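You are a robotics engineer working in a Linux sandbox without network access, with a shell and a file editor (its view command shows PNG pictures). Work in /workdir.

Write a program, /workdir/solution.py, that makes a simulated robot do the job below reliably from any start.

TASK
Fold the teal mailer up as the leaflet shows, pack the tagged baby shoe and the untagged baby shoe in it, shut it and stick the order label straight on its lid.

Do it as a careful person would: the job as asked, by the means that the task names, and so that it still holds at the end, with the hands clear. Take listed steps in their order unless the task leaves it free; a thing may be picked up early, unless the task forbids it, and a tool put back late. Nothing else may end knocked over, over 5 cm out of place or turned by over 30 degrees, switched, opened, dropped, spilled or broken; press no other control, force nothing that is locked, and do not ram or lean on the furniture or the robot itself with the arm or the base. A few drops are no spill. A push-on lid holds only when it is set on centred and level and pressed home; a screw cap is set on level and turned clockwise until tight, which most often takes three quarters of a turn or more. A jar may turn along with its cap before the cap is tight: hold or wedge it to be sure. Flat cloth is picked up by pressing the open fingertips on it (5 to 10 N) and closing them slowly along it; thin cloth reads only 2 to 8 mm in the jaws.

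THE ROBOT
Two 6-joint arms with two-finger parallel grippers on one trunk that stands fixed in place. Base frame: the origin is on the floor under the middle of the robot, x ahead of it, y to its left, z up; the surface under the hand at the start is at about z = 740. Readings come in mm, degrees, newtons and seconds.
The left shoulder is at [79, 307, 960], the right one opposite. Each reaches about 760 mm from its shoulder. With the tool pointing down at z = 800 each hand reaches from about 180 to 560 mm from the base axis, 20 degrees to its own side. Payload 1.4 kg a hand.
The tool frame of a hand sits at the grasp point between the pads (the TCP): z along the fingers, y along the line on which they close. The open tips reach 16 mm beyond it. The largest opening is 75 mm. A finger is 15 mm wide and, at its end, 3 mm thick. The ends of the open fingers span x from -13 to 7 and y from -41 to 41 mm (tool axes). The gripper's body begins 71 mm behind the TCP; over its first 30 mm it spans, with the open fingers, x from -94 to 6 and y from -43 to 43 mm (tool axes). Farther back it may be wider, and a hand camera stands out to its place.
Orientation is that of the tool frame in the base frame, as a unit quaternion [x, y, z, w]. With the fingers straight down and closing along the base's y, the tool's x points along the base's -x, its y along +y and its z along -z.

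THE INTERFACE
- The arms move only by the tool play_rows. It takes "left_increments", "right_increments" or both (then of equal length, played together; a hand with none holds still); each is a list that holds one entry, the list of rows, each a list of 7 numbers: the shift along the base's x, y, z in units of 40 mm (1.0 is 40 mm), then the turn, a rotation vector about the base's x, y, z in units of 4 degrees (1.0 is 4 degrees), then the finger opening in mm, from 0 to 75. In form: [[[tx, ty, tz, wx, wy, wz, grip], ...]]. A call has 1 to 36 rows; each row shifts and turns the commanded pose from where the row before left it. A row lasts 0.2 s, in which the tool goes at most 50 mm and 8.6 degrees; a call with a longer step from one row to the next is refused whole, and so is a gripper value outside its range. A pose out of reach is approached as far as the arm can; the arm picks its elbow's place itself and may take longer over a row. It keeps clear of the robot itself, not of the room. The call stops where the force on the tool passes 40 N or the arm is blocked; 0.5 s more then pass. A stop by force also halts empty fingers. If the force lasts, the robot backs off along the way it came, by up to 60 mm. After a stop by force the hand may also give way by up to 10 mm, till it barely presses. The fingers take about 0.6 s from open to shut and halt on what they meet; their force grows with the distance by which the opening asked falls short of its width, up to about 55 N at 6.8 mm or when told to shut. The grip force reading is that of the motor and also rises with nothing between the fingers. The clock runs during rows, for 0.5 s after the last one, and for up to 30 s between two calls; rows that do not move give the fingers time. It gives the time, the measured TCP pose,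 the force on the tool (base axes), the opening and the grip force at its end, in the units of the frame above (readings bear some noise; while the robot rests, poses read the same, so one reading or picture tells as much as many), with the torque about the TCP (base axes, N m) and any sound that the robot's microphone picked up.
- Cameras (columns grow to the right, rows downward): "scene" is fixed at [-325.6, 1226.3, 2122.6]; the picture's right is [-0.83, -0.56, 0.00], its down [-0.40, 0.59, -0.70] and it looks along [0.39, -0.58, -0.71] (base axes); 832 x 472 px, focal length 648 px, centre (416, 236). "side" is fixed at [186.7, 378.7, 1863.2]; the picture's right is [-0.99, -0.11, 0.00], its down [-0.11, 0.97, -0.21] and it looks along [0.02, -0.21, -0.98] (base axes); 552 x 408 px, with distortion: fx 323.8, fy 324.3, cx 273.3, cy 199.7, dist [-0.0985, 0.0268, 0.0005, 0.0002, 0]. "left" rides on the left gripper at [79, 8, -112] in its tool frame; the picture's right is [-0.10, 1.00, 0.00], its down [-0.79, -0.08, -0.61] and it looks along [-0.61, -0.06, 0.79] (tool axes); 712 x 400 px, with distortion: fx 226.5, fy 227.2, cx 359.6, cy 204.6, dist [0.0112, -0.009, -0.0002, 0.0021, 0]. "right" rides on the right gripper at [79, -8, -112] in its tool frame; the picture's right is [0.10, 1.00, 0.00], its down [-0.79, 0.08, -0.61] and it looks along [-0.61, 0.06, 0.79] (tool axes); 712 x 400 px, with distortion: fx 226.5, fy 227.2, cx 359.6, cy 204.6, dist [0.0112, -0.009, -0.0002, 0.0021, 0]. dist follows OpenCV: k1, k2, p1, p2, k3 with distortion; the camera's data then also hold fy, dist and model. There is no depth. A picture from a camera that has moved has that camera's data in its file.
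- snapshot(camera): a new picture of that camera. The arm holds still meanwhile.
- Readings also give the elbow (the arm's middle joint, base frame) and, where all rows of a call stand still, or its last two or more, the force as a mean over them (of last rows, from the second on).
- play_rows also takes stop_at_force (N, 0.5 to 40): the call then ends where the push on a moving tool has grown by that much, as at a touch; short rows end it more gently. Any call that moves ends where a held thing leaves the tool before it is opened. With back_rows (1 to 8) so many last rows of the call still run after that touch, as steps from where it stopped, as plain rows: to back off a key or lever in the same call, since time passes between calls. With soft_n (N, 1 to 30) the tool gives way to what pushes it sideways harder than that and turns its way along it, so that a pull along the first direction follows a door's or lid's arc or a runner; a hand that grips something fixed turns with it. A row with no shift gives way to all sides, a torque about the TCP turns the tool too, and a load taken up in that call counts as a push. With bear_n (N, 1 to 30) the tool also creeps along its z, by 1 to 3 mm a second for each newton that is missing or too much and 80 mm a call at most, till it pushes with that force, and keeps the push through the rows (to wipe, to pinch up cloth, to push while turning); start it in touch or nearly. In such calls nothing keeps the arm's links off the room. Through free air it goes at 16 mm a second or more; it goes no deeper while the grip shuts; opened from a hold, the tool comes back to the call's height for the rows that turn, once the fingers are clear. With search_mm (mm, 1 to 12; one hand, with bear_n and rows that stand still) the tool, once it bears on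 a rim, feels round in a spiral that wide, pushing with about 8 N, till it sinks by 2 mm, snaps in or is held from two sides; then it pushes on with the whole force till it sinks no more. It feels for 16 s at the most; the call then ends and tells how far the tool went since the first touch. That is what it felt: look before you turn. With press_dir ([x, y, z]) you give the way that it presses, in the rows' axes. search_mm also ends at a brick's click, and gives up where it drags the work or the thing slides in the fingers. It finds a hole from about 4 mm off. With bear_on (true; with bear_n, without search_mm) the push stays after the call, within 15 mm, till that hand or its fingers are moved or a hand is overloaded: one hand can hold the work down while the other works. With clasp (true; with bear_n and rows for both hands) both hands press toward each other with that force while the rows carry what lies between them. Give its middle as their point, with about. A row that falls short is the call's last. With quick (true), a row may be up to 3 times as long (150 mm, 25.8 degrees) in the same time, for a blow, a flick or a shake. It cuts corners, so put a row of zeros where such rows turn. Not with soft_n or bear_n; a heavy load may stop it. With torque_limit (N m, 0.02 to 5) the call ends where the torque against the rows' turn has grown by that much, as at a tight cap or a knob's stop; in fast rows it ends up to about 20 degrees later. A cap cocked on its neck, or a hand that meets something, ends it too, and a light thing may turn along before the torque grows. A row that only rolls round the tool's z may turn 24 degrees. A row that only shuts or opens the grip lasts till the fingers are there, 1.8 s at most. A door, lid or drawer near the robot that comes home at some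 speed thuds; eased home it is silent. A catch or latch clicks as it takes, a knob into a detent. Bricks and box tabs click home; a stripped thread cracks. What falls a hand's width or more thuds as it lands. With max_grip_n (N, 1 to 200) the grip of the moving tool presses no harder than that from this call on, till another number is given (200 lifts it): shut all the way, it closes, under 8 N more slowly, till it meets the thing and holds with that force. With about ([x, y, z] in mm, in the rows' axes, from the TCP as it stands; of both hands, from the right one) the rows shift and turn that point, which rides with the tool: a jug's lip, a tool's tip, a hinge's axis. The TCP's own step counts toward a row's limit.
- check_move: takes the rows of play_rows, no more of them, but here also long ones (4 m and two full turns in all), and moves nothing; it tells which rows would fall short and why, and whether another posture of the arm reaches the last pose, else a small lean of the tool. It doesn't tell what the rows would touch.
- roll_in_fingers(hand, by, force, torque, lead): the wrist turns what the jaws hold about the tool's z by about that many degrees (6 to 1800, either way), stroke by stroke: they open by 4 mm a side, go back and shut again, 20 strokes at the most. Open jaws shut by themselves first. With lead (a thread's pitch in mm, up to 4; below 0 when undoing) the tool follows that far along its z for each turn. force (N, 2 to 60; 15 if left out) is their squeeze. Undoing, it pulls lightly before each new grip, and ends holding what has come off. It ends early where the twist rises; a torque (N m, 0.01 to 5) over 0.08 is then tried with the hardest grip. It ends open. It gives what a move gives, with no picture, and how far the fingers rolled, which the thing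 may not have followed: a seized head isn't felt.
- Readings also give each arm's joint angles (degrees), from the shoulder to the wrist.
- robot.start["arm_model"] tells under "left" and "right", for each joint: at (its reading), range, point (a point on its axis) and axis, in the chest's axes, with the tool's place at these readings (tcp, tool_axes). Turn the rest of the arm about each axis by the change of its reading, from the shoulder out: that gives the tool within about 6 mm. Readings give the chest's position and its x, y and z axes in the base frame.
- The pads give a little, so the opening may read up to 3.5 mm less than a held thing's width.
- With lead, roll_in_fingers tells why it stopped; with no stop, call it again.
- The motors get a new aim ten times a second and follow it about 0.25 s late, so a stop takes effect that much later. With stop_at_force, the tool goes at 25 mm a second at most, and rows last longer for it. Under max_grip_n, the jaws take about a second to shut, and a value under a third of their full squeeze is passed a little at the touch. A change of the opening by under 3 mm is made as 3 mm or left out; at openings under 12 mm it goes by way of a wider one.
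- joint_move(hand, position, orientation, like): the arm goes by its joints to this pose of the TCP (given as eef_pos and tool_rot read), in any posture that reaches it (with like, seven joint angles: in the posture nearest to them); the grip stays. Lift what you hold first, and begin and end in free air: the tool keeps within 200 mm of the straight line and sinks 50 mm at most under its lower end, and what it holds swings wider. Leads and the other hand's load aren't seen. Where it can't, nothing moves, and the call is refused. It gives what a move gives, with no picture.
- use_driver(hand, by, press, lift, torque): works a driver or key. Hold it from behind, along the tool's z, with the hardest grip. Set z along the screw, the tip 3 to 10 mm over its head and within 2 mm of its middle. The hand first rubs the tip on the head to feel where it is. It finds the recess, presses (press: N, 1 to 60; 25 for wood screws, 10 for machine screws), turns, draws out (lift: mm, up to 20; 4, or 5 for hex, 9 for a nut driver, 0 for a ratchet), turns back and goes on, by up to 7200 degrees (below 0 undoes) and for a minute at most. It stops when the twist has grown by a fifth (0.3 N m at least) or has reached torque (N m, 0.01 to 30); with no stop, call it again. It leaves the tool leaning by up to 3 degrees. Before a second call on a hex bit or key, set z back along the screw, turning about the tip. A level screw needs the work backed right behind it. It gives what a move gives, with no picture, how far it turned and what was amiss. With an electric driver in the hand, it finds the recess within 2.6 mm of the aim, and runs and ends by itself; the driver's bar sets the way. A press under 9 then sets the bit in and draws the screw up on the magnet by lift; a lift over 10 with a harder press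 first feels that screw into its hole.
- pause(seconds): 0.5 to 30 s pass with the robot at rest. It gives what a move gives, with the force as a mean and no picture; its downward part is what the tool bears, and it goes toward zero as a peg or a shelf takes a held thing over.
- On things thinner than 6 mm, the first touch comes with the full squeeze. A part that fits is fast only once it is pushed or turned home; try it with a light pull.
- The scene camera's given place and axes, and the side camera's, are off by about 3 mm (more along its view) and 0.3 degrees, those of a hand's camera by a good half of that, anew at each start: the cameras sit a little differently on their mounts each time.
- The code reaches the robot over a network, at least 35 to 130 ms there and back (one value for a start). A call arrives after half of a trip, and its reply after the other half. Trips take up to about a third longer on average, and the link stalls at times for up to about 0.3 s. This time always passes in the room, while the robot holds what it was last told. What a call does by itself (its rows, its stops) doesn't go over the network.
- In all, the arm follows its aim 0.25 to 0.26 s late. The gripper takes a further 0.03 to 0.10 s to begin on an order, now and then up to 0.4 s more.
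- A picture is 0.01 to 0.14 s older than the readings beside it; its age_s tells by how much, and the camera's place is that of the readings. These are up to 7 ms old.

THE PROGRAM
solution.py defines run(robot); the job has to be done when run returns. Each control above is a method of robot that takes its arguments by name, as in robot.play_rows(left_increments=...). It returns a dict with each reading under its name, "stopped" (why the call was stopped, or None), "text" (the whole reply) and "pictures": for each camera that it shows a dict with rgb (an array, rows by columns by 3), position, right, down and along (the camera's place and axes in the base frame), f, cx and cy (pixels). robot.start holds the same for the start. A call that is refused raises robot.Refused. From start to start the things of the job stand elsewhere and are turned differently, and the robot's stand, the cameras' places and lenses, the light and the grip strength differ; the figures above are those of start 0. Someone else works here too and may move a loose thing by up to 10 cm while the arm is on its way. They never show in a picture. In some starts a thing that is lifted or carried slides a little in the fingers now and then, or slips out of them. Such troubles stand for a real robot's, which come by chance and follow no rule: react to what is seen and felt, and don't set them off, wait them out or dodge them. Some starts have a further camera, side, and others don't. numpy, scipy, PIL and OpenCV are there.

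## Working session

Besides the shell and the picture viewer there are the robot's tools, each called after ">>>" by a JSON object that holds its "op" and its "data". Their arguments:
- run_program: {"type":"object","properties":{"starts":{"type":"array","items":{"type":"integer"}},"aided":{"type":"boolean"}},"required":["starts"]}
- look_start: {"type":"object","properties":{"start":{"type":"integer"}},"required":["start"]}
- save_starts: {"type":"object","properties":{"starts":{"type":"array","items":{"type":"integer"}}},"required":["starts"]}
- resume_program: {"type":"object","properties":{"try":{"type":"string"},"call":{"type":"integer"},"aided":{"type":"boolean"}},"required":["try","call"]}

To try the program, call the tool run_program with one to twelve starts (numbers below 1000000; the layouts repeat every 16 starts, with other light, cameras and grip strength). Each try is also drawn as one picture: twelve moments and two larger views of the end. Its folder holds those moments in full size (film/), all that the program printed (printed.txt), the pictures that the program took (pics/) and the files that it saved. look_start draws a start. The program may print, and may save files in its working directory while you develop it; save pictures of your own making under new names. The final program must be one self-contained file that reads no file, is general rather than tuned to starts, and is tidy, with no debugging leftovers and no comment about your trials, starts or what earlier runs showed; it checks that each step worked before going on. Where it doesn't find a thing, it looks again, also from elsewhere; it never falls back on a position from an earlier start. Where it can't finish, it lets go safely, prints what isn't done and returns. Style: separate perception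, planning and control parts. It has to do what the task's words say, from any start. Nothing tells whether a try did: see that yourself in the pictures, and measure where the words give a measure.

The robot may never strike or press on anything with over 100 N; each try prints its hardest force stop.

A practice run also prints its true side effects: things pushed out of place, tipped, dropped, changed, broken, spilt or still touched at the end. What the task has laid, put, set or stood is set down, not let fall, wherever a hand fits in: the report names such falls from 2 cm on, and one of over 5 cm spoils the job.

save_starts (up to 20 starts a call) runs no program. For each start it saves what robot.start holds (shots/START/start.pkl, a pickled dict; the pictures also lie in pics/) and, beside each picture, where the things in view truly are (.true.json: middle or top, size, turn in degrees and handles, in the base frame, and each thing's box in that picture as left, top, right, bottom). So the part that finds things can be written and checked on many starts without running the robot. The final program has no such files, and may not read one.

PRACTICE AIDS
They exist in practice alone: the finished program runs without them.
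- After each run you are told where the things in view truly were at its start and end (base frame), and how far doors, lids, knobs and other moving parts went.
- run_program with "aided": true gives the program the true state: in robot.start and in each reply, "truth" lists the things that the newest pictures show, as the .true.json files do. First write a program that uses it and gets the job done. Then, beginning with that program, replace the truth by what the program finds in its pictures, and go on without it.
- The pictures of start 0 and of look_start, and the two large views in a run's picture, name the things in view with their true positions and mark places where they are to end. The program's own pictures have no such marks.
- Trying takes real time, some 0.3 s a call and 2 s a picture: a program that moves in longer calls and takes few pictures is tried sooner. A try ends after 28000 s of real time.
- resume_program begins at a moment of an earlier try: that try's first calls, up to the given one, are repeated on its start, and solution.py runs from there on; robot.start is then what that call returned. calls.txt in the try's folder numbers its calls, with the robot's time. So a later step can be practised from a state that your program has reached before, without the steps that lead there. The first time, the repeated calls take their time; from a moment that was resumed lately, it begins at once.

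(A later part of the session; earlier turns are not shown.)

```bash
cd /workdir && cat src/d_routes.py
```

```text
# =============================================================================
# Planning: where to work, and how to get there
# =============================================================================

STAND = [(np.eye(4), (-400, -440, 850), (155, 440, 895)), (np.eye(4), (-400, -150, 0), (70, 150, 890))]
TABLE = (np.eye(4), (0, -2000, 500), (2000, 2000, TABLE_Z))
FACING_AWAY = -90.0


def shortfall(value, wanted):
    """Penalty for a value that falls short."""
    return np.maximum(0.0, wanted - value) ** 2 / 10


def nearer_hand(frame):
    return "left" if frame[1, 3] > 0 else "right"


def spheres_at(hand, way):
    return arm_spheres(hand, inverse(hand, way.tool), way.opening)


def free_room(spheres, obstacles):
    return min(obstacles.clearance(spheres[BELOW_ELBOW]), own_gap(spheres))


def strain(model, way, obstacles):
    """Penalty of a waypoint for a stretched arm, joints near their limits and a hand near the table or obstacles."""
    q = model.joints(way.tool)
    margin, spheres = joint_margin(q), model.spheres(q, way.opening)
    body = spheres[PALM.start:HAND.stop]
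    return (shortfall(margin, 14) + 100 * (margin < 1) + shortfall(q[2], 56) / 2.5
            + shortfall(free_room(spheres, obstacles), 25) + 3 * shortfall((body[:, 2] - body[:, 3]).min() - TABLE_Z, 10))


def crowding(meetings, frame):
    """Penalty for arms that come close to each other."""
    return sum(shortfall(clearance(*[spheres_at(hand, way.on(frame)) for hand, way in meeting.items()]), 25)
               for meeting in meetings)


def spread_out(points, count):
    """Numbers of so many points, picked to lie far from each other."""
    distances = np.linalg.norm(points - points.mean(0), axis=1)
    picked = []
    for _ in range(min(count, len(points))):
        picked.append(int(distances.argmax()))
        distances = np.linalg.norm(points[:, None] - points[picked], axis=2).min(1)
    return picked


def rest_way(hand):
    """Where a hand waits, out of the other's way and looking down on its side of the table."""
    return Way(place(spin(Z * -SIDE[hand] * 10) @ DOWN, TIP, (290, SIDE[hand] * 380, TABLE_Z + 195)), 75)


def outward_way(hand, x=400.0, y=230.0):
    """A hand's camera looks out over its own side of the table."""
    return Way(place(spin(Z * SIDE[hand] * 60) @ DOWN, TIP, (x, SIDE[hand] * y, TABLE_Z + 180)), 75)


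def viewpoints():
    """Hands and places from which to look for a thing that is missing."""
    for hand in HANDS:
        yield hand, outward_way(hand)
        yield hand, Bench(hand).way(attitude(10, 15, 40), TIP, (80, 0, 190), 75).on(planar(400, 0, FACING_AWAY))
        yield hand, outward_way(hand, 470, 380)
        yield hand, outward_way(hand, 280, 380)
        yield hand, rest_way(hand)


def plan_travel(model, start, goal, obstacles, other_arm, load):
    """Steps (joint angles, opening) from one waypoint to another, and the least gap to the other arm."""
    def rise(way, height):
        lift = max(0.0, TABLE_Z + height - apply(way.tool, TIP)[2])
        steps = np.linspace(0, lift, int(np.ceil(lift / 22)) + 1)
        return [(model.reach(way.lifted(step).tool), way.opening) for step in steps]

    def swing(a, b):
        count = int(max(np.abs(a - b).max() / 4, gap(forward(model.hand, a), forward(model.hand, b))[0] / 22)) + 1
        return [(q, goal.opening) for q in np.linspace(a, b, count + 1)[1:]]

    def gaps(q, opening):
        arm = model.spheres(q, opening)
        spheres = np.vstack([arm[BELOW_ELBOW], carried(model.tool_at(q), load)]) if len(load) else arm[BELOW_ELBOW]
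        return obstacles.clearance(spheres), own_gap(arm), clearance(spheres, other_arm)

    best = (np.inf,)
    rest = model.joints(rest_way(model.hand).tool)
    for by_rest, height in itertools.product((False, True), (0, 60, 100, 140, 180, 220)):
        up, down = rise(start, height), rise(goal, height)[::-1]
        stops = [up[-1][0]] + [rest] * by_rest + [down[0][0]]
        across = [step for a, b in zip(stops, stops[1:]) for step in swing(a, b)]
        hurry = 2.0 * (len(up) + len(down)) + len(across)
        if hurry < best[0]:
            found = np.array([gaps(*step) for step in up[1:] + across + down[1:]])
            cost = hurry + shortfall(found.min(1), 30).sum()
            if cost < best[0]:
                best = (cost, up + up[-1:] + across[1::2] + down[:1] + down, found[:, 2].min())
    return best[1:]


def calibration_ways(model, picture, blank, obstacles, heights, count, posture):
    """Places, far apart in joint space, from which a hand's camera sees much of the blank."""
    outline = apply(blank, outline_samples(BLANK_OUTLINE, 30.0)[0])
    middle = planar(*apply(blank, 60 * Y)[:2], FACING_AWAY)
    ways, joints, seen = [], [], []
    for inward, ahead, yaw, *target in itertools.product((0, 25, 48), (-6, 10, 25), (-25, 15, 55, 95),
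                                                         (-40, 70, 180, 290), (-90, 0, 70), heights):
        way = Bench(model.hand).way(attitude(inward, ahead, yaw), TIP, target, 75).on(middle)
        q = inverse(model.hand, way.tool)
        if joint_margin(q) > 10 and q[1] > -28 and free_room(arm_spheres(model.hand, q, 75), obstacles) > 35:
            ways.append(way)
            joints.append(q)
            seen.append(picture.shows(picture.project(outline, way.tool @ model.mount)).mean())
    good = np.flatnonzero(np.array(seen) >= min(0.6, np.percentile(seen, 75)))
    left = list(good[spread_out(np.array(joints)[good] * (1.5, 1.5, 1, 1, 1, 0.6), count)])
    ordered = []
    while left:
        left.sort(key=lambda index: -np.abs(joints[index] - posture).max())
        posture = joints[left[-1]]
        ordered.append(ways[left.pop()])
    return ordered


def rim_of(mailer):
    """Points all over the mailer's rims, in its own frame."""
    frames = mailer.moved_to(np.eye(4)).frames()[RIM_PANEL[::5]]
    return np.einsum("nij,nj->ni", frames[:, :3, :3], RIM_POINTS[::5]) + frames[:, :3, 3]


class Stance:
    """The best place for the mailer, near a given heading, for the hands to make some moves at it."""

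    def __init__(self, moves, mailer, yaw, room, models):
        self.yaw, self.room, self.models = yaw, room, models
        self.obstacles, self.rim = Blocks(room.fixtures() + STAND), rim_of(mailer)
        self.least_support = -20 if mailer.folds["back"] < 30 else 10
        self.edges = [move.edge for move in moves if isinstance(move, Flap)]
        self.meetings = [meeting for move in moves if isinstance(move, LabelGrip) for meeting in move.meetings()]
        ways = [pair for move in moves for pair in move.ways()]
        features = [np.r_[1e4 * SIDE[hand], way.tool[:3, 3], 150 * way.tool[:3, :3].ravel()] for hand, way in ways]
        self.ways = [ways[index] for index in spread_out(np.array(features), 48)]
        self.frame = self.search()
        self.least = self.cost(self.frame)

    def cost(self, frame, bound=np.inf):
        room = self.obstacles.distance(apply(frame, self.rim)).min()
        off_brink = np.array([abs(self.room.support(apply(frame, edge)) - 3) for edge in self.edges])
        cost = (wrap(heading(frame) - self.yaw) ** 2 / 40 + 3 * shortfall(room, 18) + shortfall(room, 40) / 4
                + (6 * shortfall(off_brink, 17) + shortfall(off_brink, 36) / 5).sum() + crowding(self.meetings, frame)
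                + shortfall(min(map(self.room.support, apply(frame, PANEL_CORNERS[0]))), self.least_support))
        for hand, way in self.ways:
            if cost < bound:
                cost += strain(self.models[hand], way.on(frame), self.obstacles)
        return cost

    def search(self):
        best = (np.inf, None)

        def consider(x, y, yaw):
            pull = np.hypot(x - 380, y) / 60
            return min(best, (pull + self.cost(planar(x, y, yaw), best[0] - pull), (x, y, yaw)))

        for aside, y, x in itertools.product((0, -22, 22), sorted(range(-160, 241, 40), key=abs), range(300, 501, 40)):
            best = consider(x, y, self.yaw + aside)
        for step in (20, 20, 10, 10, 5):
            for move in np.vstack([np.eye(3), -np.eye(3)]) * (step, step, step / 3):
                best = consider(*(best[1] + move))
        return planar(*best[1])

    def room_needed(self):
        """Spheres that cover the hands at their work."""
        return np.vstack([spheres_at(hand, way.on(self.frame))[HAND] for hand, way in self.ways])


def plan_stances(moves, *setting):
    """For each move's name its stance: one for all if there is room for that, else several."""
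    stance = Stance(moves, *setting)
    if stance.least < 30 or len(moves) == 1:
        return {move.name: stance for move in moves}
    return plan_stances(moves[:len(moves) // 2], *setting) | plan_stances(moves[len(moves) // 2:], *setting)


def along(frames, spacing):
    """Frames on a route, with a turn of one degree counted as two millimetres."""
    return [blend(a, b, t) for a, b in zip(frames, frames[1:])
            for t in np.linspace(0, 1, int(np.dot(gap(a, b), (1, 2)) / spacing) + 2)[1:]]


def plan_route(mailer, goal, room):
    """Frames through which the mailer slides to a goal, clear of the fixtures and of the table's edge."""
    obstacles, rim = Blocks(room.fixtures() + STAND), rim_of(mailer)

    def cost(route):
        return 3 * len(route) + sum(1.2 + shortfall(obstacles.distance(apply(frame, rim)).min(), 35) / 2
                                    + shortfall(room.support(apply(frame, 20 * Y)), 70) / 2
                                    for frame in along(route, 25))

    direct = [mailer.frame, goal]
    middle = blend(*direct, 0.5)[:3, 3]
    return min([direct] + [[mailer.frame, pose(blend(*direct, t)[:3, :3], middle + (x, y, 0)), goal]
                           for x, y, t in itertools.product((-70, 0, 70), range(-140, 141, 70), (0, 0.5, 1))], key=cost)


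def room_on_route(mailer, route):
    """Spheres that cover the mailer on a route."""
    points = np.vstack([apply(frame, rim_of(mailer)) for frame in route[:1] + along(route, 30)])
    return np.c_[points, np.full(len(points), 15.0)]


class Stroke:
    """Both hands press on the flat blank and slide it along; the ways lie in the base frame.

    The fingers creep on the card, so they go a little too far, and they press on small panels, where they hold best."""

    FORCE = 10.0
    SPOTS = raised(mirrored([(112, -90), (177, 0), (115, 0), (112, 90), (102, 195), (50, 268)]), CARD)

    def __init__(self, start, goal, spots):
        self.start, self.goal, self.spots = start, goal, spots

    def spot(self, hand, t):
        return apply(blend(self.start, self.goal, t), self.spots[hand])

    def way(self, hand, t, push=(0, 0, 0)):
        out = (self.spot(hand, 0.5) - arm_root(hand)) * (1, 1, 0)
        lean = np.cross(unit(out), Z) * np.interp(np.linalg.norm(out), (240, 480), (0, 32)) - X * SIDE[hand] * 12
        rotation = spin(lean) @ spin(Z * -SIDE[hand] * 20) @ DOWN
        return Way(place(rotation, TIP, self.spot(hand, t)), 0, push)

    def landing(self, hand):
        return [self.way(hand, 0).lifted(4)] + [self.way(hand, 0, -force * Z) for force in (1, 3, self.FORCE)]

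    def sliding(self, hand):
        length = max(np.linalg.norm(self.spot(who, 1) - self.spot(who, 0)) for who in HANDS)
        ways = []
        for t in np.linspace(0, 1.08 + 5 / (length + 5), int(length / 30) + 3):
            onward = 100 * (self.spot(hand, t + 0.01) - self.spot(hand, t))
            apart = unit(self.spot(hand, t) - self.spot(OTHER[hand], t))
            ways.append(self.way(hand, t, self.FORCE * (0.52 * onward / (np.linalg.norm(onward) + 2) + apart / 12 - Z)))
        last = ways[-1].tool
        return ways + [Way(last, 0, -4 * Z), Way(last, 0), Way(last, 0).lifted(15), Way(last, 0).lifted(70)]


def plan_stroke(route, room, models):
    """A stroke over the first part of a route; a shorter one where the hands would be cramped."""
    obstacles, times = Blocks(room.fixtures() + room.shoe_boxes() + STAND), (0, 0.6, 1.2)

    def alone(goal, hand, spot):
        stroke = Stroke(route[0], goal, {hand: spot})
        return sum(strain(models[hand], stroke.way(hand, t).lifted(height), obstacles)
                   + shortfall(room.support(stroke.spot(hand, t)), 35) / 2 for t in times for height in (0, 75)), spot

    def together(goal, choice):
        costs, spots = zip(*choice)
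        stroke = Stroke(route[0], goal, dict(zip(HANDS, spots)))
        apart = np.array([stroke.spot("left", t) - stroke.spot("right", t) for t in times])
        return sum(costs) + shortfall(apart[:, 1].min(), 130) + shortfall(np.linalg.norm(apart[0]), 290) / 100, stroke

    distance, angle = gap(*route[:2])
    options = []
    for halvings in range(3):
        goal = blend(*route[:2], 0.5**halvings / np.ceil(max(distance / 220, angle / 52, 1e-3)))
        for choice in itertools.product(*[[alone(goal, hand, spot) for spot in Stroke.SPOTS] for hand in HANDS]):
            cost, stroke = together(goal, choice)
            options.append((cost + 50 * halvings, stroke))
    return min(options, key=lambda option: option[0])[1]


def plan_carry(mailer, route, room, models):
    """A hand, its pinch on the front wall in the mailer's frame, and as much of a route as it can draw it along."""
    obstacles, frames = Blocks(room.fixtures() + STAND), route[:1] + along(route, 60)
    lean = 90 - mailer.folds["front"]
    options = []
    for hand, side, tilt, x in itertools.product(HANDS, (1, -1), (-15, 0, 20, 35), (-25, 25)):
        rotation = facing(ray(0.6 * lean - 90, Y), side * X) @ spin(Y * -tilt)
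        way = Way(pose(rotation, (x, -WALL_Y - 40 * sind(lean), 40)), 36)
        costs = np.cumsum([strain(models[hand], way.on(frame), obstacles) for frame in frames]) + abs(tilt - 15) / 20
        above = [strain(models[hand], way.lifted(70).on(frame), obstacles) for frame in frames]
        options += [(above[0] + costs[last] + above[last] + 40 * np.sqrt(len(frames) - 1 - last), hand, way,
                     frames[1:last + 1]) for last in range(1, len(frames))]
    return min(options, key=lambda option: option[0])[1:]


class ShoeGrip:
    """A grip across a shoe's middle, pitched along the shoe; a skew or a roll helps where reach is short."""

    HEIGHT, OPENING = 20.0, 72.0

    def __init__(self, hand, turned, pitch, skew, roll):
        self.hand = hand
        self.holding = spin(Y * -pitch) @ DOWN
        self.taking = spin(Z * (turned + skew)) @ spin(X * roll) @ self.holding
        self.awkwardness = abs(pitch - 10) / 10 + abs(skew) / 3 + abs(roll) / 1.5

    def take(self, shoe):
        return Way(place(self.taking, TIP, self.HEIGHT * Z), self.OPENING).on(shoe)

    def put(self, spot):
        return Way(place(self.holding, TIP, (self.HEIGHT + 1) * Z), 0).on(spot)

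    def load(self):
        """Spheres that cover the held shoe, in the tool's frame."""
        ends = np.array([[-36, 0, 0], [36, 0, 0]]) @ self.holding + TIP
        return beads(*ends, 22, 4)


def plan_shoe_grip(shoe, spots, obstacles, models):
    """The best grip on a shoe that is to go to a spot, given for each hand that may do it."""
    def cost(grip):
        ways = [grip.take(shoe), grip.take(shoe).lifted(70), grip.put(spots[grip.hand])]
        return grip.awkwardness + sum(strain(models[grip.hand], way, obstacles) for way in ways)

    grips = [ShoeGrip(*choice) for choice in
             itertools.product(spots, (0, 180), (-10, 10, 25, 40), (0, -15, 15), (0, -12, 12, -24, 24))]
    best = (np.inf, None)
    for grip in sorted(grips, key=lambda grip: grip.awkwardness):
        if grip.awkwardness < best[0] and cost(grip) < best[0]:
            best = (cost(grip), grip)
    return best[1]


def box_spots(frame, y):
    """For each hand the frame in which it sets a shoe down in the box."""
    return {hand: frame @ shift(0, y, 1) @ turn(Z, 90 - 90 * SIDE[hand]) for hand in HANDS}


class Packing:
    """The hands that have shoes on their side put them in the box."""

    ROWS = (23.0, -25.0)

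    def __init__(self, shoes):
        self.name, self.hands = "shoes", {nearer_hand(shoe) for shoe in shoes}

    def ways(self):
        return [(hand, ShoeGrip(hand, 0, 25, 0, 0).put(box_spots(np.eye(4), y)[hand]).lifted(80))
                for hand in sorted(self.hands) for y in self.ROWS]


def plan_parking(shoe, others, needed, room, models):
    """For the hand on its side, a free spot for a shoe that is in the way."""
    hand = nearer_hand(shoe)
    obstacles, grip = Blocks(room.fixtures() + STAND + others), ShoeGrip(hand, 0, 10, 0, 0)

    def cost(spot):
        ends = apply(spot, [(-60, 0, 0), (60, 0, 0)])
        return (shortfall(Blocks([shoe_box(spot)]).clearance(needed), 60) / 2 + gap(spot, shoe)[0] / 40
                + strain(models[hand], grip.take(spot), obstacles) + shortfall(obstacles.distance(ends).min(), 45)
                + sum(shortfall(room.support(end), 40) for end in ends))

    return {hand: min((planar(x, SIDE[hand] * y, SIDE[hand] * yaw) for x, y, yaw
                       in itertools.product(range(260, 581, 40), range(300, 661, 40), (0, 60))), key=cost)}


def plan_label_grips(label, room, models):
    """For each side that the camera may be on, the best pinch on the label, with its penalty."""
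    hand = nearer_hand(label)
    obstacles = Blocks(room.fixtures()[:1] + STAND)

    def cost(grip):
        return (abs(grip.skew) / 4 + (grip.steepness - grip.PITCH) / 1.5
                + crowding(grip.meetings(), planar(400, 0, FACING_AWAY))
                + sum(strain(models[hand], way.on(label), obstacles)
                      for way in (grip.hover(), grip.reaching(), grip.peeling()[-1])))

    grips = [min((LabelGrip(hand, skew, side, steepness) for skew in range(-32, 33, 8) for steepness in range(35, 76, 10)),
                 key=cost) for side in (1, -1)]
    return [(cost(grip), grip) for grip in grips]
```

```bash
cd /workdir && cat src/e_control.py
```

```text
# =============================================================================
# Control
# =============================================================================

def check(condition, trouble):
    if not condition:
        raise Failed(trouble)


def pushing_torque(hand, way):
    """Joint torques for a push, lessened where the soft joints would trail the command too far."""
    q = inverse(hand, way.tool)
    torque = joint_torque(hand, q, way.point, way.push)
    lead = gap(forward(hand, q), forward(hand, q + torque / Arm.STIFFNESS))[0]
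    return torque * min(1.0, Arm.LONGEST_LEAD / (lead + 1e-6))


class Arm:
    """What is known of one arm: its model, its readings and what it was last told."""

    FRICTION = np.array([0.3, 0.4, 0.35, 0.38, 0.44, 0.38])
    FRICTION_PER_LOAD = np.array([0.04, 0.055, 0.06, 0.15, 0.25, 0.15])
    STIFFNESS = np.radians([80.0, 80.0, 80.0, 10.0, 10.0, 10.0])
    LONGEST_LEAD = 92.0

    def __init__(self, hand, start):
        self.hand = hand
        self.reading = start
        tool = pose(np.array(start["arm_model"][hand]["tool_axes"]).T, start[hand + "_eef_pos"])
        self.model = ArmModel(hand, invert(tool) @ Picture(hand, start["pictures"][hand], {}).pose)
        self.opening = min(75.0, self.width)
        self.rebase()
        self.unsure = False

    def read_pose(self):
        return pose(Rotation.from_quat(self.reading[self.hand + "_tool_rot"]).as_matrix(),
                    self.reading[self.hand + "_eef_pos"])

    def posture(self):
        q = inverse(self.hand, self.read_pose())
        return q, gravity_torque(self.hand, q), q - inverse(self.hand, self.command)

    @property
    def tool(self):
        """Where the fingers truly are."""
        return self.model.tool(self.posture())

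    @property
    def goal(self):
        """Where the fingers were last sent."""
        return self.model.tool_at(self.aim)

    @property
    def width(self):
        return self.reading[self.hand + "_width"]

    @property
    def force(self):
        return np.array(self.reading[self.hand + "_force"])

    def command_for(self, q, opening, torque):
        """Commanded pose that sends the joints to q with this torque, their friction made up for."""
        self.slack = np.clip(self.slack + (q - self.aim) / 0.2, -1, 1)
        self.trim = self.trim * np.exp(-np.abs(q - self.aim) / 8)
        self.aim, self.opening, self.torque = q, opening, torque
        friction = self.FRICTION + self.FRICTION_PER_LOAD * np.abs(torque - gravity_torque(self.hand, q))
        wanted = q + friction * self.slack + self.trim + torque / self.STIFFNESS
        return forward(self.hand, np.clip(wanted, JOINT_RANGE[:, 0] + 0.5, JOINT_RANGE[:, 1] - 0.5))

    def row_to(self, command):
        step = (command[:3, 3] - self.command[:3, 3]) / 40
        twist = spin_vector(command[:3, :3] @ self.command[:3, :3].T) / 4
        self.command = command
        return [float(v) for v in (*step, *twist, np.clip(self.opening, 0, 75))]

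    def rebase(self):
        """After a stop the robot's command is about where the arm stands."""
        self.command, self.unsure = self.read_pose(), True
        self.aim = self.posture()[0]
        self.trim, self.slack, self.torque = np.zeros((3, 6))


class Rig:
    """Both arms: moves through true poses, and pictures with true camera poses."""

    def __init__(self, robot):
        self.robot = robot
        self.arms = {hand: Arm(hand, robot.start) for hand in HANDS}
        self.models = {hand: arm.model for hand, arm in self.arms.items()}
        self.gains = {}
        self.clicks = 0

    def __getitem__(self, hand):
        return self.arms[hand]

    def take(self, reply):
        for arm in self.arms.values():
            arm.reading = reply
        self.clicks += str(reply.get("heard", "")).count("click")
        return reply

    def develop(self, camera, reply):
        picture = Picture(camera, reply["pictures"][camera],
                          {hand: (arm.posture(), arm.width) for hand, arm in self.arms.items()})
        picture.register(self.models)
        gain = self.gains[camera] if camera in self.gains else white_balance(picture)
        if gain is not None:
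            picture.gain = gain
        return picture

    def snapshot(self, camera):
        return self.develop(camera, self.robot.snapshot(camera=camera))

    def play(self, tracks, **options):
        """Plays lists of (joint angles, opening, torque), one per hand.

        Any stop relaxes both arms, so the idle one is told its push again. A card that slides
        out from between the jaws is no reason to stop: the rest of the track is played."""
        idle = {hand: [(arm.aim, arm.opening, arm.torque)] for hand, arm in self.arms.items()
                if hand not in tracks and arm.torque.any()}
        rows, steps = {hand: [] for hand in tracks}, []
        for index, step in enumerate(zip(*tracks.values())):
            legs = {hand: (self[hand].command, self[hand].command_for(*aim)) for hand, aim in zip(tracks, step)}
            count = int(np.ceil((np.array([gap(*leg) for leg in legs.values()]) / (49.0, 8.5)).max() + 1e-9))
            for hand, leg in legs.items():
                rows[hand] += [self[hand].row_to(blend(*leg, (i + 1) / count)) for i in range(count)]
            steps += [index] * count
        for first in range(0, len(steps), 36):
            batch = {hand + "_increments": [rows[hand][first:first + 36]] for hand in rows}
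            reply = self.take(self.robot.play_rows(**batch, **options))
            if reply["stopped"] or "out of reach" in reply["text"]:
                for hand in HANDS if reply["stopped"] else tracks:
                    self[hand].rebase()
                row = re.search(r"row (\d+).*held thing", reply["stopped"] or "")
                if not row:
                    raise Failed(f"a move was cut short ({reply['stopped'] or 'out of reach'})")
                if idle:
                    self.play(idle)
                done = steps[min(first + int(row.group(1)), len(steps) - 1)]
                return self.play({hand: track[done:] for hand, track in tracks.items()}, **options)

    def move(self, legs, **options):
        """Plays legs, each a speed (mm/s) and a list of waypoints for each hand; the hands keep in step."""
        tracks = {hand: [] for hand in legs[0][1]}
        last = {hand: (self[hand].goal, self[hand].opening, self[hand].torque) for hand in tracks}
        for speed, paths in legs:
            for ways in zip(*paths.values()):
                ends = {hand: (way.tool, way.opening, pushing_torque(hand, way)) for hand, way in zip(paths, ways)}
                gaps = np.array([(*gap(last[hand][0], ends[hand][0]),
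                                  np.abs((ends[hand][2] - last[hand][2]) / Arm.STIFFNESS).max())
                                 for hand in paths]).max(axis=0)
                count = int(max(1, np.ceil(gaps / (0.2 * speed, min(6.0, 0.08 * speed), 1.5)).max()))
                for hand, t in itertools.product(paths, np.arange(1, count + 1) / count):
                    tool = blend(last[hand][0], ends[hand][0], t)
                    q = self.models[hand].reach(tool)
                    if np.dot(gap(tool, self.models[hand].tool_at(q)), (1, 1)) > 25:
                        raise Failed(f"the {hand} hand cannot reach where it is needed")
                    tracks[hand].append((q, *(a + t * (b - a) for a, b in zip(last[hand][1:], ends[hand][1:]))))
                last = ends
        self.play(tracks, **options)

    def grip(self, hand, opening, rows=3, **options):
        self.play({hand: [(self[hand].aim, opening, self[hand].torque)] * rows}, **options)
        return self[hand].width

    def settle(self, *hands, within=1.5, tries=3):
        """Trims the commands of free hands until they rest where they were sent."""
        for _ in range(tries):
            off = [self[hand] for hand in hands if gap(self[hand].tool, self[hand].goal)[0] > within]
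            if not off:
                break
            for arm in off:
                error = arm.aim - arm.posture()[0]
                behind = error * arm.slack > 0
                arm.trim = np.clip(arm.trim + np.where(behind, 0.9, 0.3) * error, -2.0, 2.0)
                arm.slack = np.where(np.abs(error) > 0.12, np.sign(error), arm.slack)
            self.play({arm.hand: [(arm.aim, arm.opening, arm.torque)] for arm in off})

    def find_command(self, hand):
        """A free hand arrives from either side; the mean of where it stops tells what the robot's command is."""
        arm, reached = self[hand], []
        aim, arm.trim = arm.aim, np.zeros(6)
        for sign in (1, -1):
            self.play({hand: [(aim + sign * off, arm.opening, np.zeros(6)) for off in (3, 3, 2, 1, 0, 0)]})
            reached.append(arm.posture()[0])
        found, meant = forward(hand, np.mean(reached, axis=0)), forward(hand, aim)
        arm.command = pose(found[:3, :3] @ meant[:3, :3].T @ arm.command[:3, :3],
                           arm.command[:3, 3] + found[:3, 3] - meant[:3, 3])


NO_LOAD = np.zeros((0, 4))


class Worker:
    """The robot together with what it knows of the mailer and the room."""

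    def __init__(self, robot):
        self.rig = Rig(robot)
        self.mailer, self.room = None, Room()
        self.presses, self.loads = {}, {}

    def obstacles(self):
        return Blocks([TABLE] + STAND + self.room.fixtures() + self.room.shoe_boxes()
                      + (self.mailer.boxes() if self.mailer else []))

    def here(self, hand):
        return Way(self.rig[hand].goal, self.rig[hand].opening)

    def in_mailer(self, hand):
        """Where a hand truly is, in the mailer's frame."""
        return invert(self.mailer.frame) @ self.rig[hand].tool

    def go(self, hand, *legs, frame=np.eye(4), **options):
        """Follows legs, each a speed and the waypoints, which lie in the given frame."""
        self.rig.move([(speed, {hand: [way.on(frame) for way in ways]}) for speed, *ways in legs], **options)

    def work(self, hand, *legs, **options):
        self.go(hand, *legs, frame=self.mailer.frame, **options)

    def travel(self, hand, way, make_way=True):
        """Goes to a waypoint through free air; the other hand makes way if it is idle."""
        arm, other = self.rig[hand], self.rig[OTHER[hand]]
        if arm.unsure:
            arm.unsure = False
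            self.rest(hand, make_way)
            self.rig.find_command(hand)
        if arm.torque.any():
            self.go(hand, (100, self.here(hand)), (60, self.here(hand).lifted(12)))
        self.presses.pop(hand, None)
        other_arm = np.vstack([spheres_at(other.hand, self.here(other.hand)),
                               carried(other.goal, self.loads.get(other.hand, NO_LOAD))])
        steps, gap_to_other = plan_travel(arm.model, self.here(hand), way, self.obstacles(), other_arm,
                                          self.loads.get(hand, NO_LOAD))
        check(np.dot(gap(arm.model.tool_at(steps[-1][0]), way.tool), (1, 0.6)) < 25,
              f"the {hand} hand cannot reach where it is needed")
        busy = other.torque.any() or other.hand in self.loads
        if gap_to_other < 20 and make_way and not busy and not self.is_resting(other.hand):
            self.rest(other.hand, make_way=False)
            return self.travel(hand, way, make_way=False)
        check(gap_to_other > -3 or self.is_resting(hand, way), "the arms are in each other's way")
        self.rig.play({hand: [(q, opening, np.zeros(6)) for q, opening in steps]})

    def is_resting(self, hand, way=None):
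        return gap((way or self.here(hand)).tool, rest_way(hand).tool)[0] < 30

    def rest(self, hand, make_way=True):
        if not self.is_resting(hand):
            self.travel(hand, rest_way(hand).opened(0 if hand in self.loads else 75), make_way)

    def look(self, *hands, doubtful=None):
        """Brings the mailer's model up to date from the hands' cameras; gives how far the mailer had moved."""
        tracker = MailerTracker([self.rig.snapshot(hand) for hand in hands])
        before, doubtful = self.mailer, doubtful or {}
        found = tracker.fit(before, doubtful)
        if not tracker.explains(*found):
            found = max(found, tracker.fit(tracker.find_again(before), doubtful), key=lambda fit: tracker.score(fit[0]))
        if not tracker.explains(*found):
            raise Failed("the mailer does not look as it should")
        self.mailer = found[0]
        return np.dot(gap(before.frame, self.mailer.frame), (1, 2))

    def expect(self, folds):
        self.mailer = self.mailer.with_folds(folds)

    def approach(self, hand, way, holder=None, doubtful=None):
        """Brings a hand to a waypoint at the mailer and the holder down on it, and looks whether it has moved."""
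        self.travel(hand, way.on(self.mailer.frame))
        lands = holder is not None and not np.array_equal(self.presses.get(holder.hand), holder.spot)
        if lands:
            self.travel(holder.hand, holder.hover.on(self.mailer.frame))
        if self.look(hand, *[OTHER[hand]] * lands, doubtful=doubtful) > 25:
            raise Failed("the mailer was not where it had been")
        if lands:
            self.bear_down(holder)
            self.look(hand)

    def bear_down(self, press):
        self.work(press.hand, (100, press.landing[0].lifted(15)), (40, *press.landing))
        self.presses[press.hand] = press.spot

    def let_go(self):
        """Both hands relax, open a little unless they carry something, and rise clear."""
        for hand in sorted(HANDS, key=lambda hand: self.rig[hand].torque.any()):
            arm = self.rig[hand]
            try:
                if hand not in self.loads:
                    self.rig.play({hand: [(arm.posture()[0], min(75.0, arm.width + 14), np.zeros(6))] * 3},
                                  max_grip_n=200)
                self.rest(hand)
            except Failed as trouble:
                print(f"The {hand} hand could not withdraw: {trouble}.")
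        self.presses.clear()
```

```bash
cd /workdir && sed -n 1,290p src/f_job.py
```

```text
# =============================================================================
# The job
# =============================================================================

class Job(Worker):
    """The steps. Each starts from what it sees and raises Failed unless it sees or feels that it worked."""

    TRIES = 5

    def __init__(self, robot):
        super().__init__(robot)
        self.sessions = []
        self.stances, self.locked = {}, set()
        self.stance = self.lid_side = self.lid = self.label_grip = self.carried = None

    # ----- Getting to know the room and the arms -----

    def picture_from(self, hand, way):
        """A picture from a waypoint, or from as near to it as the hand gets."""
        with contextlib.suppress(Failed):
            self.travel(hand, way)
            self.rig.grip(hand, way.opening, rows=1)
        return self.rig.snapshot(hand)

    def look_round(self, what, find, pictures=None):
        """Looks from more and more places until the thing is found."""
        pictures = pictures or [self.rig.snapshot(camera) for camera in ("scene", *HANDS)]
        found = find(pictures)
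        for hand, way in viewpoints():
            if found is None:
                pictures.append(self.picture_from(hand, way))
                found = find(pictures)
        check(found is not None, f"{what} is not in sight")
        return found

    def find_mailer(self):
        pictures = [self.rig.develop(camera, self.rig.robot.start) for camera in ("scene", *HANDS)]
        for picture in pictures[1:]:
            calibrate_fingers(self.rig.models[picture.camera], [picture])
        self.mailer = Mailer(self.look_round("the mailer", find_blank, pictures))

    def calibrate(self, heights, count):
        """Learns the arms' errors from views of the blank; a first and a last view show whether it lay still."""
        first, second = HANDS
        self.rest(second)
        pictures = [self.rig.snapshot(second)]
        for hand in HANDS:
            self.rest(OTHER[hand])
            for way in calibration_ways(self.rig.models[hand], self.rig.develop(hand, self.rig.robot.start),
                                        self.mailer.frame, self.obstacles(), heights, count, self.rig[hand].aim):
                pictures.append(self.picture_from(hand, way))
        pictures.append(self.rig.snapshot(first))
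        views = [(picture, *view) for picture in pictures if (view := view_of_blank(picture, self.mailer.frame))]
        check(views, "the blank's outline is not to be seen")
        seen = views[-1][0].pose @ invert(views[-1][1])
        self.mailer = Mailer(planar(*seen[:2, 3], heading(seen)))
        check(all(sum(view[0].camera == hand for view in views) >= 3 for hand in HANDS), "too few views of the blank")
        models = copy.deepcopy(self.rig.models)
        frame, misfit = calibrate_arms(models, self.sessions + [(self.mailer.frame, views)])
        check(misfit < 4.0, "the views of the blank do not agree")
        self.sessions.append((frame, views))
        self.mailer = Mailer(frame)
        for hand, model in self.rig.models.items():
            own = [view[0] for view in views if view[0].camera == hand]
            model.adopt(models[hand].params)
            calibrate_fingers(model, own)
            self.rig.gains[hand] = np.median([picture.gain for picture in own], axis=0)

    def survey_room(self):
        pictures = [self.picture_from(hand, way) for hand in HANDS[::-1] for way in (outward_way(hand), rest_way(hand))]
        pictures.append(self.rig.snapshot("scene"))
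        earlier = [view[0] for view in self.sessions[-1][1]]
        for picture in earlier:
            picture.register(self.rig.models)
        outline, leaflet_foot = find_table(pictures + earlier)
        label = self.look_round("the label", lambda seen: find_feeder(seen, outline), pictures)
        self.room = Room(outline, leaflet_foot, label)
        self.find_loose_shoes(2, pictures)

    def find_loose_shoes(self, count, pictures=None):
        def find(seen):
            shoes = [shoe for shoe in find_shoes(seen, self.room.outline, 2) if not self.is_packed(shoe)]
            return shoes[:count] if len(shoes) >= count else None

        self.room.shoes = self.look_round("a shoe", find, pictures)

    def is_packed(self, shoe):
        inside = (np.abs(apply(invert(self.mailer.frame), shoe[:3, 3])[:2]) < (SIDE_X, WALL_Y)).all()
        return inside and self.mailer.folds["left inner"] > 60

    # ----- Bringing the mailer where the hands can work on it -----

    def choose_flat_stance(self):
        def effort(side):
            distance, angle = gap(self.mailer.frame, stances[side].frame)
            return stances[side].least + distance / 40 + angle / 8

        stances = {side: Stance(first_folds(side) + [BackWall(side)], self.mailer, FACING_AWAY + 90 * SIDE[side],
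                                self.room, self.rig.models) for side in HANDS}
        self.lid_side = min(HANDS, key=effort)
        self.stances["blank"] = stances[self.lid_side]

    def choose_box_stances(self):
        self.stances |= plan_stances(EARS + OUTER_WALLS + INNER_WALLS + [Packing(self.room.shoes)], self.mailer,
                                     FACING_AWAY, self.room, self.rig.models)

    def choose_closing_stance(self):
        options = []
        for cost, grip in plan_label_grips(self.room.label, self.room, self.rig.models):
            for lid in Lid(grip.helper), Lid(grip.hand):
                if not options or cost < min(option[0] for option in options) - 10:
                    stance = Stance([lid, grip], self.mailer, FACING_AWAY, self.room, self.rig.models)
                    options.append((cost + stance.least, grip, lid, stance))
        _, self.label_grip, self.lid, self.stances["lid"] = min(options, key=lambda option: option[0])

    def take_stance(self, name):
        """Moves the mailer, and any shoe in its way, until it lies about as well as planned for a move."""
        stance = self.stances[name]
        tolerance = 40.0 if stance is self.stance else 10.0
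        for moves in range(8):
            if stance.cost(self.mailer.frame) < stance.least + (6 + 5 * moves if moves else tolerance):
                self.stance = stance
                return self.clear_shoes(stance.room_needed())
            route = plan_route(self.mailer, stance.frame, self.room)
            self.clear_shoes(np.vstack([stance.room_needed(), room_on_route(self.mailer, route)]))
            (self.carry if self.mailer.folds["front"] > 55 else self.slide)(route)
        raise Failed("the mailer will not go where the hands can work on it")

    def clear_shoes(self, needed):
        for index, shoe in enumerate(self.room.shoes):
            if Blocks([shoe_box(shoe)]).clearance(needed) < 12:
                spots = plan_parking(shoe, self.room.shoe_boxes(without=shoe), needed, self.room, self.rig.models)
                grip = self.pick_shoe(index, spots)
                self.put_shoe(grip, spots[grip.hand])
                self.room.shoes.insert(index, spots[grip.hand])

    def slide(self, route):
        stroke = plan_stroke(route, self.room, self.rig.models)
        for hand in HANDS:
            self.travel(hand, stroke.way(hand, 0).lifted(70))
        if self.look(*HANDS) > 25:
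            return
        self.rig.move([(100, {hand: [stroke.way(hand, 0).lifted(20)] for hand in HANDS}),
                       (50, {hand: stroke.landing(hand) for hand in HANDS}),
                       (90, {hand: stroke.sliding(hand) for hand in HANDS})])
        self.mailer = self.mailer.moved_to(stroke.goal)
        self.look(*HANDS)

    def carry(self, route):
        """Draws the mailer along by its front wall."""
        hand, astride, frames = plan_carry(self.mailer, route, self.room, self.rig.models)
        self.rest(OTHER[hand])
        self.approach(hand, astride.lifted(60), doubtful={"front": (50, 92)})
        self.work(hand, (80, astride))
        self.pinch(hand, "the front wall")
        self.go(hand, (100, *[astride.opened(0).on(frame) for frame in frames]))
        self.mailer = self.mailer.moved_to(frames[-1])
        self.rig.settle(hand, within=3, tries=1)
        self.rig.grip(hand, astride.opening)
        self.work(hand, (120, astride.lifted(70)))
        self.look(hand)

    def pinch(self, hand, what):
        check(0.6 < self.rig.grip(hand, 0, max_grip_n=200) < 5, f"{what} is not between the fingers")

    # ----- Folding -----

    def raise_edge(self, flap):
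        """Prises a flap up until its edge stays clear of the table; gives the flap's slope."""
        hand, holder = flap.hand, flap.holder
        self.approach(hand, flap.hover, holder, flap.doubtful)
        for attempt in range(4):
            if flap.slope(self.mailer) < flap.ENOUGH:
                overhangs = self.room.support(apply(self.mailer.frame, flap.edge)) < 3
                self.work(holder.hand, (60, holder.braced(3 * flap.inward)))
                landing = flap.landing(overhangs, attempt)
                self.work(hand, (120, landing[0].lifted(20)), (60, landing[0].lifted(4)), (30, *landing),
                          (20, *flap.catching(overhangs, attempt)))
                radius = np.clip(flap.radius(self.in_mailer(hand)), flap.length - 6, flap.length + 6)
                self.work(hand, (40, *flap.lifting(radius)), (100, *flap.leaving(radius)))
                self.work(holder.hand, (60, holder.braced(0 * Z)))
                self.expect(flap.prised)
                self.look(hand, doubtful=flap.doubtful)
        check(flap.slope(self.mailer) >= flap.ENOUGH, "the edge slips off the finger")
        return flap.slope(self.mailer)

    def fold_flap(self, number):
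        flap = first_folds(self.lid_side)[number]
        self.take_stance("blank")
        start = min(self.raise_edge(flap), 80)
        behind = flap.behind(start)[0]
        self.work(flap.hand, (120, behind.lifted(40)), (70, behind), (45, *flap.sweeping(start)),
                  (100, *flap.returning()))
        self.expect({flap.name: flap.rest})
        self.look(flap.hand, doubtful={flap.name: (-3, 105)})
        check(self.mailer.folds[flap.name] > flap.rest - 14, "it has sprung back")

    def fold_back_wall(self):
        move = BackWall(self.lid_side)
        self.take_stance("blank")

        def astride():
            return move.way(self.mailer.folds["back"], self.mailer.folds["lid"], 0, 32)

        self.approach(move.hand, astride().lifted(70), move.holder, {"back": (0, 80), "lid": (-80, 0)})
        self.rig.settle(move.hand)
        self.work(move.hand, (80, astride()))
        self.pinch(move.hand, "the wing")
        self.work(move.hand, (60, *move.folding(self.mailer.folds["back"])), (80, *move.returning()))
        self.rig.grip(move.hand, 40)
        self.work(move.hand, (100, move.returning()[-1].opened(40).lifted(70)))
        self.expect(move.RESULT)
        self.look(move.hand, doubtful={"back": (0, 90), "lid": (-90, 0)})
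        check(self.mailer.folds["back"] > 46, "it has sprung back")

    def fold_ear(self, ear):
        hand = ear.hand
        self.take_stance(ear.name)

        def astride():
            return ear.astride(self.mailer.folds[ear.wall], self.mailer.folds[ear.name])

        self.approach(hand, astride()[0].lifted(60), ear.holder)
        opened, shut = astride()
        self.work(hand, (80, opened), (40, shut))
        self.pinch(hand, "the ear")
        self.work(hand, (100, *ear.twisting(self.mailer.folds[ear.name]), *ear.returning()))
        self.rig.grip(hand, 36, rows=2)
        self.work(hand, (120, ear.returning()[-1].opened(36).lifted(60)))
        self.expect({ear.name: 81})
        self.look(hand, doubtful={ear.name: (-15, 95)})
        check(self.mailer.folds[ear.name] > 62, "it has sprung back")

    def raise_outer_wall(self, wall):
        hand = wall.hand
        self.take_stance(wall.name)
        self.raise_edge(wall)
        shape = side_shape(self.mailer, hand)
        self.work(hand, (100, *wall.reaching(*shape)), (50, *wall.gathering(*shape)))
        self.pinch(hand, "the inner wall")
        raising = wall.raising(shape[0])
        self.work(hand, (65, *raising))
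        self.rig.grip(hand, 30, rows=2)
        self.work(hand, (120, raising[-1].opened(30).lifted(35), wall.viewpoint))
        self.expect(wall.result)
        self.look(hand, doubtful={wall.name: (0, 80)})
        check(self.mailer.folds[wall.name] > 38, "it has sprung back")

    def hold_walls_upright(self, move):
        hand = move.hand
        self.approach(hand, move.pinch(90, 54, wall=72), doubtful={"front": (55, 92)})
        self.work(hand, (100, move.pinch(opening=54, wall=self.mailer.folds["front"])), (40, move.pinch(opening=8)))
        self.pinch(hand, "the front wall")
        self.work(hand, (40, move.pinch(), move.pinch(force=7)))
        self.expect({"front": 90} | {f"{side} front ear": 87 for side in HANDS})
        self.approach(move.helper, move.on_ear(30).lifted(70), doubtful={"back": (44, 90)})
        lean = 93 - self.mailer.folds["back"]
        self.work(move.helper, (120, move.on_ear(lean).lifted(15)))
        self.rig.settle(move.helper)
        self.work(move.helper, (30, *move.drawing(max(lean, 18))))
        self.work(move.helper, (40, *move.bearing(self.in_mailer(move.helper))))
        self.expect({"back": 91} | {f"{side} back ear": 87 for side in HANDS})
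        self.work(hand, (120, move.pinch(), *[move.pinch(opening=20)] * 2, move.pinch(110, 20)))

    def lock_side(self, wall):
        hand, clicks = wall.hand, self.rig.clicks
        if hand in self.locked:
            return
        self.take_stance(wall.name)
        if wall.uprights:
            self.hold_walls_upright(wall.uprights)
        self.approach(hand, wall.hover, wall.holder, {f"{hand} outer": (15, 75)})
        shape = side_shape(self.mailer, hand)
        self.work(hand, (120, *wall.reaching(*shape)), (50, *wall.raising(*shape)), (40, *wall.rolling()))
        try:
            for squeeze, force in ((7, 18), (4, 26), (25, 26)):
                if self.rig.clicks < clicks + 2:
                    self.work(hand, (30, *[wall.clamp()] * 4), max_grip_n=200)
                    self.rig.grip(hand, 0, rows=2, max_grip_n=squeeze)
                    self.work(hand, (30, wall.clamp(6), wall.clamp(force)))
            self.work(hand, (100, wall.astride(13, 6), *[wall.astride(13, 18)] * 2, wall.astride(85, 18)), max_grip_n=200)
        finally:
            if self.rig.clicks >= clicks + 2:
                self.locked.add(hand)
            self.expect(wall.result if hand in self.locked else wall.sprung)
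        if hand not in self.locked:
            self.approach(hand, wall.hover, doubtful={f"{hand} outer": (12, 90), f"{hand} inner": (0, 100)})
            raise Failed("the tabs did not click into their slots")
```

```bash
cd /workdir && sed -n 290,530p src/f_job.py
```

```text
            raise Failed("the tabs did not click into their slots")

    # ----- Packing -----

    def pick_shoe(self, index, spots):
        """Takes a shoe up; gives the grip."""
        for _ in range(4):
            shoe = self.room.shoes[index]
            obstacles = Blocks(STAND + self.room.fixtures() + self.room.shoe_boxes(without=shoe) + self.mailer.boxes())
            grip = plan_shoe_grip(shoe, spots, obstacles, self.rig.models)
            self.rest(OTHER[grip.hand])
            self.travel(grip.hand, grip.take(shoe).lifted(80))
            others = [other for other in self.room.shoes if other is not shoe]
            seen = find_shoe_near(self.rig.snapshot(grip.hand), shoe, others)
            if seen is None or self.is_packed(seen):
                self.find_loose_shoes(len(self.room.shoes))
                continue
            self.room.shoes[index] = seen
            if np.dot(gap(seen, shoe), (1, 1)) > 25:
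                continue
            self.go(grip.hand, (100, grip.take(seen).lifted(45)), (70, grip.take(seen)))
            self.rig.grip(grip.hand, 0, rows=6, max_grip_n=18)
            self.go(grip.hand, (80, grip.take(seen).opened(0).lifted(35)))
            if self.holds_shoe(grip.hand):
                self.carried = (grip, self.room.shoes.pop(index))
                self.loads[grip.hand] = grip.load()
                return grip
            self.rig.grip(grip.hand, grip.OPENING, max_grip_n=200)
        raise Failed("the shoe will not be picked up")

    def holds_shoe(self, hand):
        return 15 < self.rig[hand].width < 60

    def put_shoe(self, grip, spot, height=35.0):
        hand, put = grip.hand, grip.put(spot)
        self.travel(hand, put.lifted(height))
        self.rig.settle(hand)
        if self.holds_shoe(hand):
            self.go(hand, (70, put.lifted(10)), (40, put))
        self.carried = None
        del self.loads[hand]
        if not self.holds_shoe(hand):
            self.rig.grip(hand, grip.OPENING, max_grip_n=200)
            self.find_loose_shoes(len(self.room.shoes) + 1)
            raise Failed("the shoe has slipped out")
        opening = self.rig[hand].width + 8
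        self.rig.grip(hand, opening, max_grip_n=200)
        self.go(hand, (90, put.opened(opening).lifted(height + 25)))

    def let_go(self):
        """A shoe that is still in a hand is put back first."""
        if self.carried:
            grip, origin = self.carried
            with contextlib.suppress(Failed):
                self.put_shoe(grip, origin)
                self.room.shoes.append(origin)
        super().let_go()

    def pack_shoe(self, y):
        self.take_stance("shoes")
        index = int(np.argmin([gap(shoe, self.mailer.frame)[0] for shoe in self.room.shoes]))
        grip = self.pick_shoe(index, box_spots(self.mailer.frame, y))
        self.travel(grip.hand, grip.put(box_spots(self.mailer.frame, y)[grip.hand]).lifted(80))
        self.look(grip.hand)
        self.put_shoe(grip, box_spots(self.mailer.frame, y)[grip.hand], 80)
        if not shoe_lies_at(self.rig.snapshot(grip.hand), self.mailer.frame @ shift(y=y)):
            self.find_loose_shoes(len(self.room.shoes) + 1)
            raise Failed("the shoe is not in the box")

    # ----- Shutting and labelling -----

    def raise_lid(self):
        lid = self.lid
        hand, helper = lid.hand, lid.helper
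        self.approach(helper, lid.pinch(85, 30), doubtful={"lid": (-80, 60)})
        self.rig.settle(helper, within=2)
        self.work(helper, (60, lid.pinch(opening=30)))
        self.pinch(helper, "the front wall")
        self.work(helper, (40, lid.pinch(force=4)))
        ajar = max(lid.UPRIGHT, lid.ajar(self.mailer))
        self.travel(hand, lid.push(ajar, share=0, off=14, aside=100).on(self.mailer.frame))
        self.work(hand, (100, lid.push(ajar, share=0, off=14)), (70, *lid.raising(ajar)))
        self.work(helper, (100, *lid.unpinching()))
        self.expect({"lid": 90 - lid.UPRIGHT})
        check(self.look(helper, doubtful={"lid": (-40, 30)}) < 25, "the mailer has slid away")

    def shut_lid(self):
        lid = self.lid
        hand, helper = lid.hand, lid.helper
        self.take_stance("lid")
        self.raise_lid()
        ajar = min(lid.UPRIGHT + 5, lid.ajar(self.mailer))
        self.work(helper, (120, lid.guide(ajar, 88, off=25)))
        self.rig.move([(40, {who: [way.on(self.mailer.frame) for way in ways] for who, ways in lid.tucking(ajar).items()})])
        self.work(hand, (30, *lid.closing()))
        self.expect(lid.RESULT)
        height = apply(self.in_mailer(hand), TIP)[2]
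        self.work(hand, (30, lid.push(0, share=0), lid.push(0, share=0, off=15)), (100, lid.push(0, share=0, off=60)))
        self.look(*HANDS, doubtful={"lid": (-20, 93)})
        check(height < BOX_HEIGHT + 7 and self.mailer.folds["lid"] > 74, "the lid does not go down")

    def hover_at_label(self):
        grip = self.label_grip
        for _ in range(3):
            expected = self.room.label
            self.travel(grip.hand, grip.hover().on(expected))
            self.rig.settle(grip.hand, within=1)
            seen = find_label(self.rig.snapshot(grip.hand), expected)
            if seen is None:
                self.rest(grip.hand)
                near = expected[:2, 3] + rectangle(-150, 150, -150, 150)
                self.room.label = self.look_round("the label", lambda pictures: find_feeder(pictures, near))
            else:
                self.room.label = seen
                if np.dot(gap(seen, expected), (1, 1)) < 14:
                    return
        raise Failed("the label is not where it seemed to be")

    def pick_label(self):
        grip, hand = self.label_grip, self.label_grip.hand
        if hand in self.loads:
            self.travel(hand, grip.peeling()[-1].on(self.room.label))
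        else:
            self.rest(grip.helper)
            self.hover_at_label()
            self.go(hand, (50, grip.reaching()), frame=self.room.label)
            self.rig.settle(hand, within=1)
            self.go(hand, (20, *grip.scooping()), frame=self.room.label, max_grip_n=200)
            self.rig.grip(hand, 0)
            self.loads[hand] = grip.load()
            self.go(hand, (50, *grip.peeling()), frame=self.room.label)
        if find_label(self.rig.snapshot(hand), self.room.label) is not None:
            del self.loads[hand]
            raise Failed("the label has stayed on the feeder")

    def label_slip(self):
        """How the label lies in the fingers, against how it should; the helper's camera looks at it."""
        grip = self.label_grip
        for viewpoint in grip.viewpoints():
            self.approach(grip.helper, viewpoint)
            expected = self.rig[grip.hand].tool @ grip.label_in_tool()
            seen = find_label(self.rig.snapshot(grip.helper), expected)
            if seen is not None:
                slip = invert(expected) @ seen
                return shift(*slip[:2, 3]) @ turn(Z, heading(slip))
        check(self.rig[grip.hand].width > 0, "the label is not between the fingers")
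        return np.eye(4)

    def stick_label(self):
        grip = self.label_grip
        hand, steady, press = grip.hand, grip.steadying(), grip.pinning()
        if hand not in self.loads:
            return
        hover = grip.laying()[0].lifted(30)
        self.travel(hand, hover.on(self.mailer.frame @ LABEL_PLACE))
        self.rig.settle(hand, within=1)
        spot = LABEL_PLACE @ invert(self.label_slip())
        self.work(grip.helper, (100, steady.hover))
        self.bear_down(steady)
        self.look(*HANDS)
        frame = self.mailer.frame @ spot
        self.go(hand, (40, hover.lifted(-20)), frame=frame)
        self.rig.settle(hand, within=1)
        del self.loads[hand]
        self.go(hand, (30, *grip.laying()), frame=frame)
        self.work(grip.helper, (50, steady.landing[0], steady.landing[0].lifted(8), press.landing[0].lifted(8),
                                *press.landing))
        self.go(hand, (40, *grip.unsticking()), (20, grip.withdrawing()[0]), (50, grip.withdrawing()[1]), frame=frame)

    def smooth_label(self):
        """Dabs the label down all over, which also presses the lid home, and looks at both."""
        grip, hand = self.label_grip, self.label_grip.helper
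        self.rest(grip.hand)
        self.approach(hand, grip.press(0, 0, 0).hover, doubtful={"lid": (60, 93)})
        for spot in ((0, 33), (-18, 5), (18, 5), (0, -10), (-17, -32), (17, -32)):
            dab = grip.press(*spot, 8)
            self.work(hand, (80, dab.landing[0].lifted(10 + 120 * cosd(min(90, self.mailer.folds["lid"])))),
                      (40, *dab.landing, dab.landing[0].lifted(10)))
        self.work(hand, (100, dab.hover.lifted(30)))
        self.expect(Lid.RESULT)
        self.look(hand, doubtful={"lid": (60, 93)})
        check(self.mailer.folds["lid"] > 85, "the lid has come up again")
        check(find_label(self.rig.snapshot(hand), self.mailer.frame @ LABEL_PLACE) is not None,
              "the label is not on the lid")

    def withdraw(self):
        for hand in HANDS:
            self.rest(hand)

    STEPS = (
        ("find the mailer", find_mailer),
        ("calibrate the arms", calibrate, (150, 205), 5),
        ("survey the table", survey_room),
        ("choose a place for the blank", choose_flat_stance),
        ("lay the blank ready", take_stance, "blank"),
        ("calibrate the arms again", calibrate, (70, 130), 6),
        ("fold the front wall", fold_flap, 0),
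        ("fold the first lid wing", fold_flap, 1),
        ("fold the second lid wing", fold_flap, 2),
        ("fold the tuck flap", fold_flap, 3),
        ("fold the back wall", fold_back_wall),
        ("choose places for the box", choose_box_stances),
        ("turn the mailer", take_stance, EARS[0].name),
        ("fold the right front ear", fold_ear, EARS[0]),
        ("fold the right back ear", fold_ear, EARS[1]),
        ("fold the left front ear", fold_ear, EARS[2]),
        ("fold the left back ear", fold_ear, EARS[3]),
        ("raise the right outer wall", raise_outer_wall, OUTER_WALLS[0]),
        ("raise the left outer wall", raise_outer_wall, OUTER_WALLS[1]),
        ("lock the right side", lock_side, INNER_WALLS[0]),
        ("lock the left side", lock_side, INNER_WALLS[1]),
        ("pack the first shoe", pack_shoe, Packing.ROWS[0]),
        ("pack the second shoe", pack_shoe, Packing.ROWS[1]),
        ("choose a place for shutting", choose_closing_stance),
        ("set the box ready", take_stance, "lid"),
        ("shut the lid", shut_lid),
        ("take the label", pick_label),
        ("stick the label on", stick_label),
        ("press the label and the lid down", smooth_label),
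        ("withdraw the hands", withdraw))

    def persist(self, name, step, *arguments):
        """Tries a step several times, letting go in between; tells whether it was done."""
        for _ in range(self.TRIES):
            try:
                step(self, *arguments)
                return True
            except (Failed, self.rig.robot.Refused, ValueError, cv2.error) as trouble:
                print(f"Trouble trying to {name}: {trouble}.")
                self.let_go()
        return False


def run(robot):
    job = Job(robot)
    for number, step in enumerate(Job.STEPS):
        if not job.persist(*step):
            print("Not done:", "; ".join(name for name, *_ in Job.STEPS[number:]) + ".")
            return
    print("The mailer is folded, packed, shut and labelled.")
```

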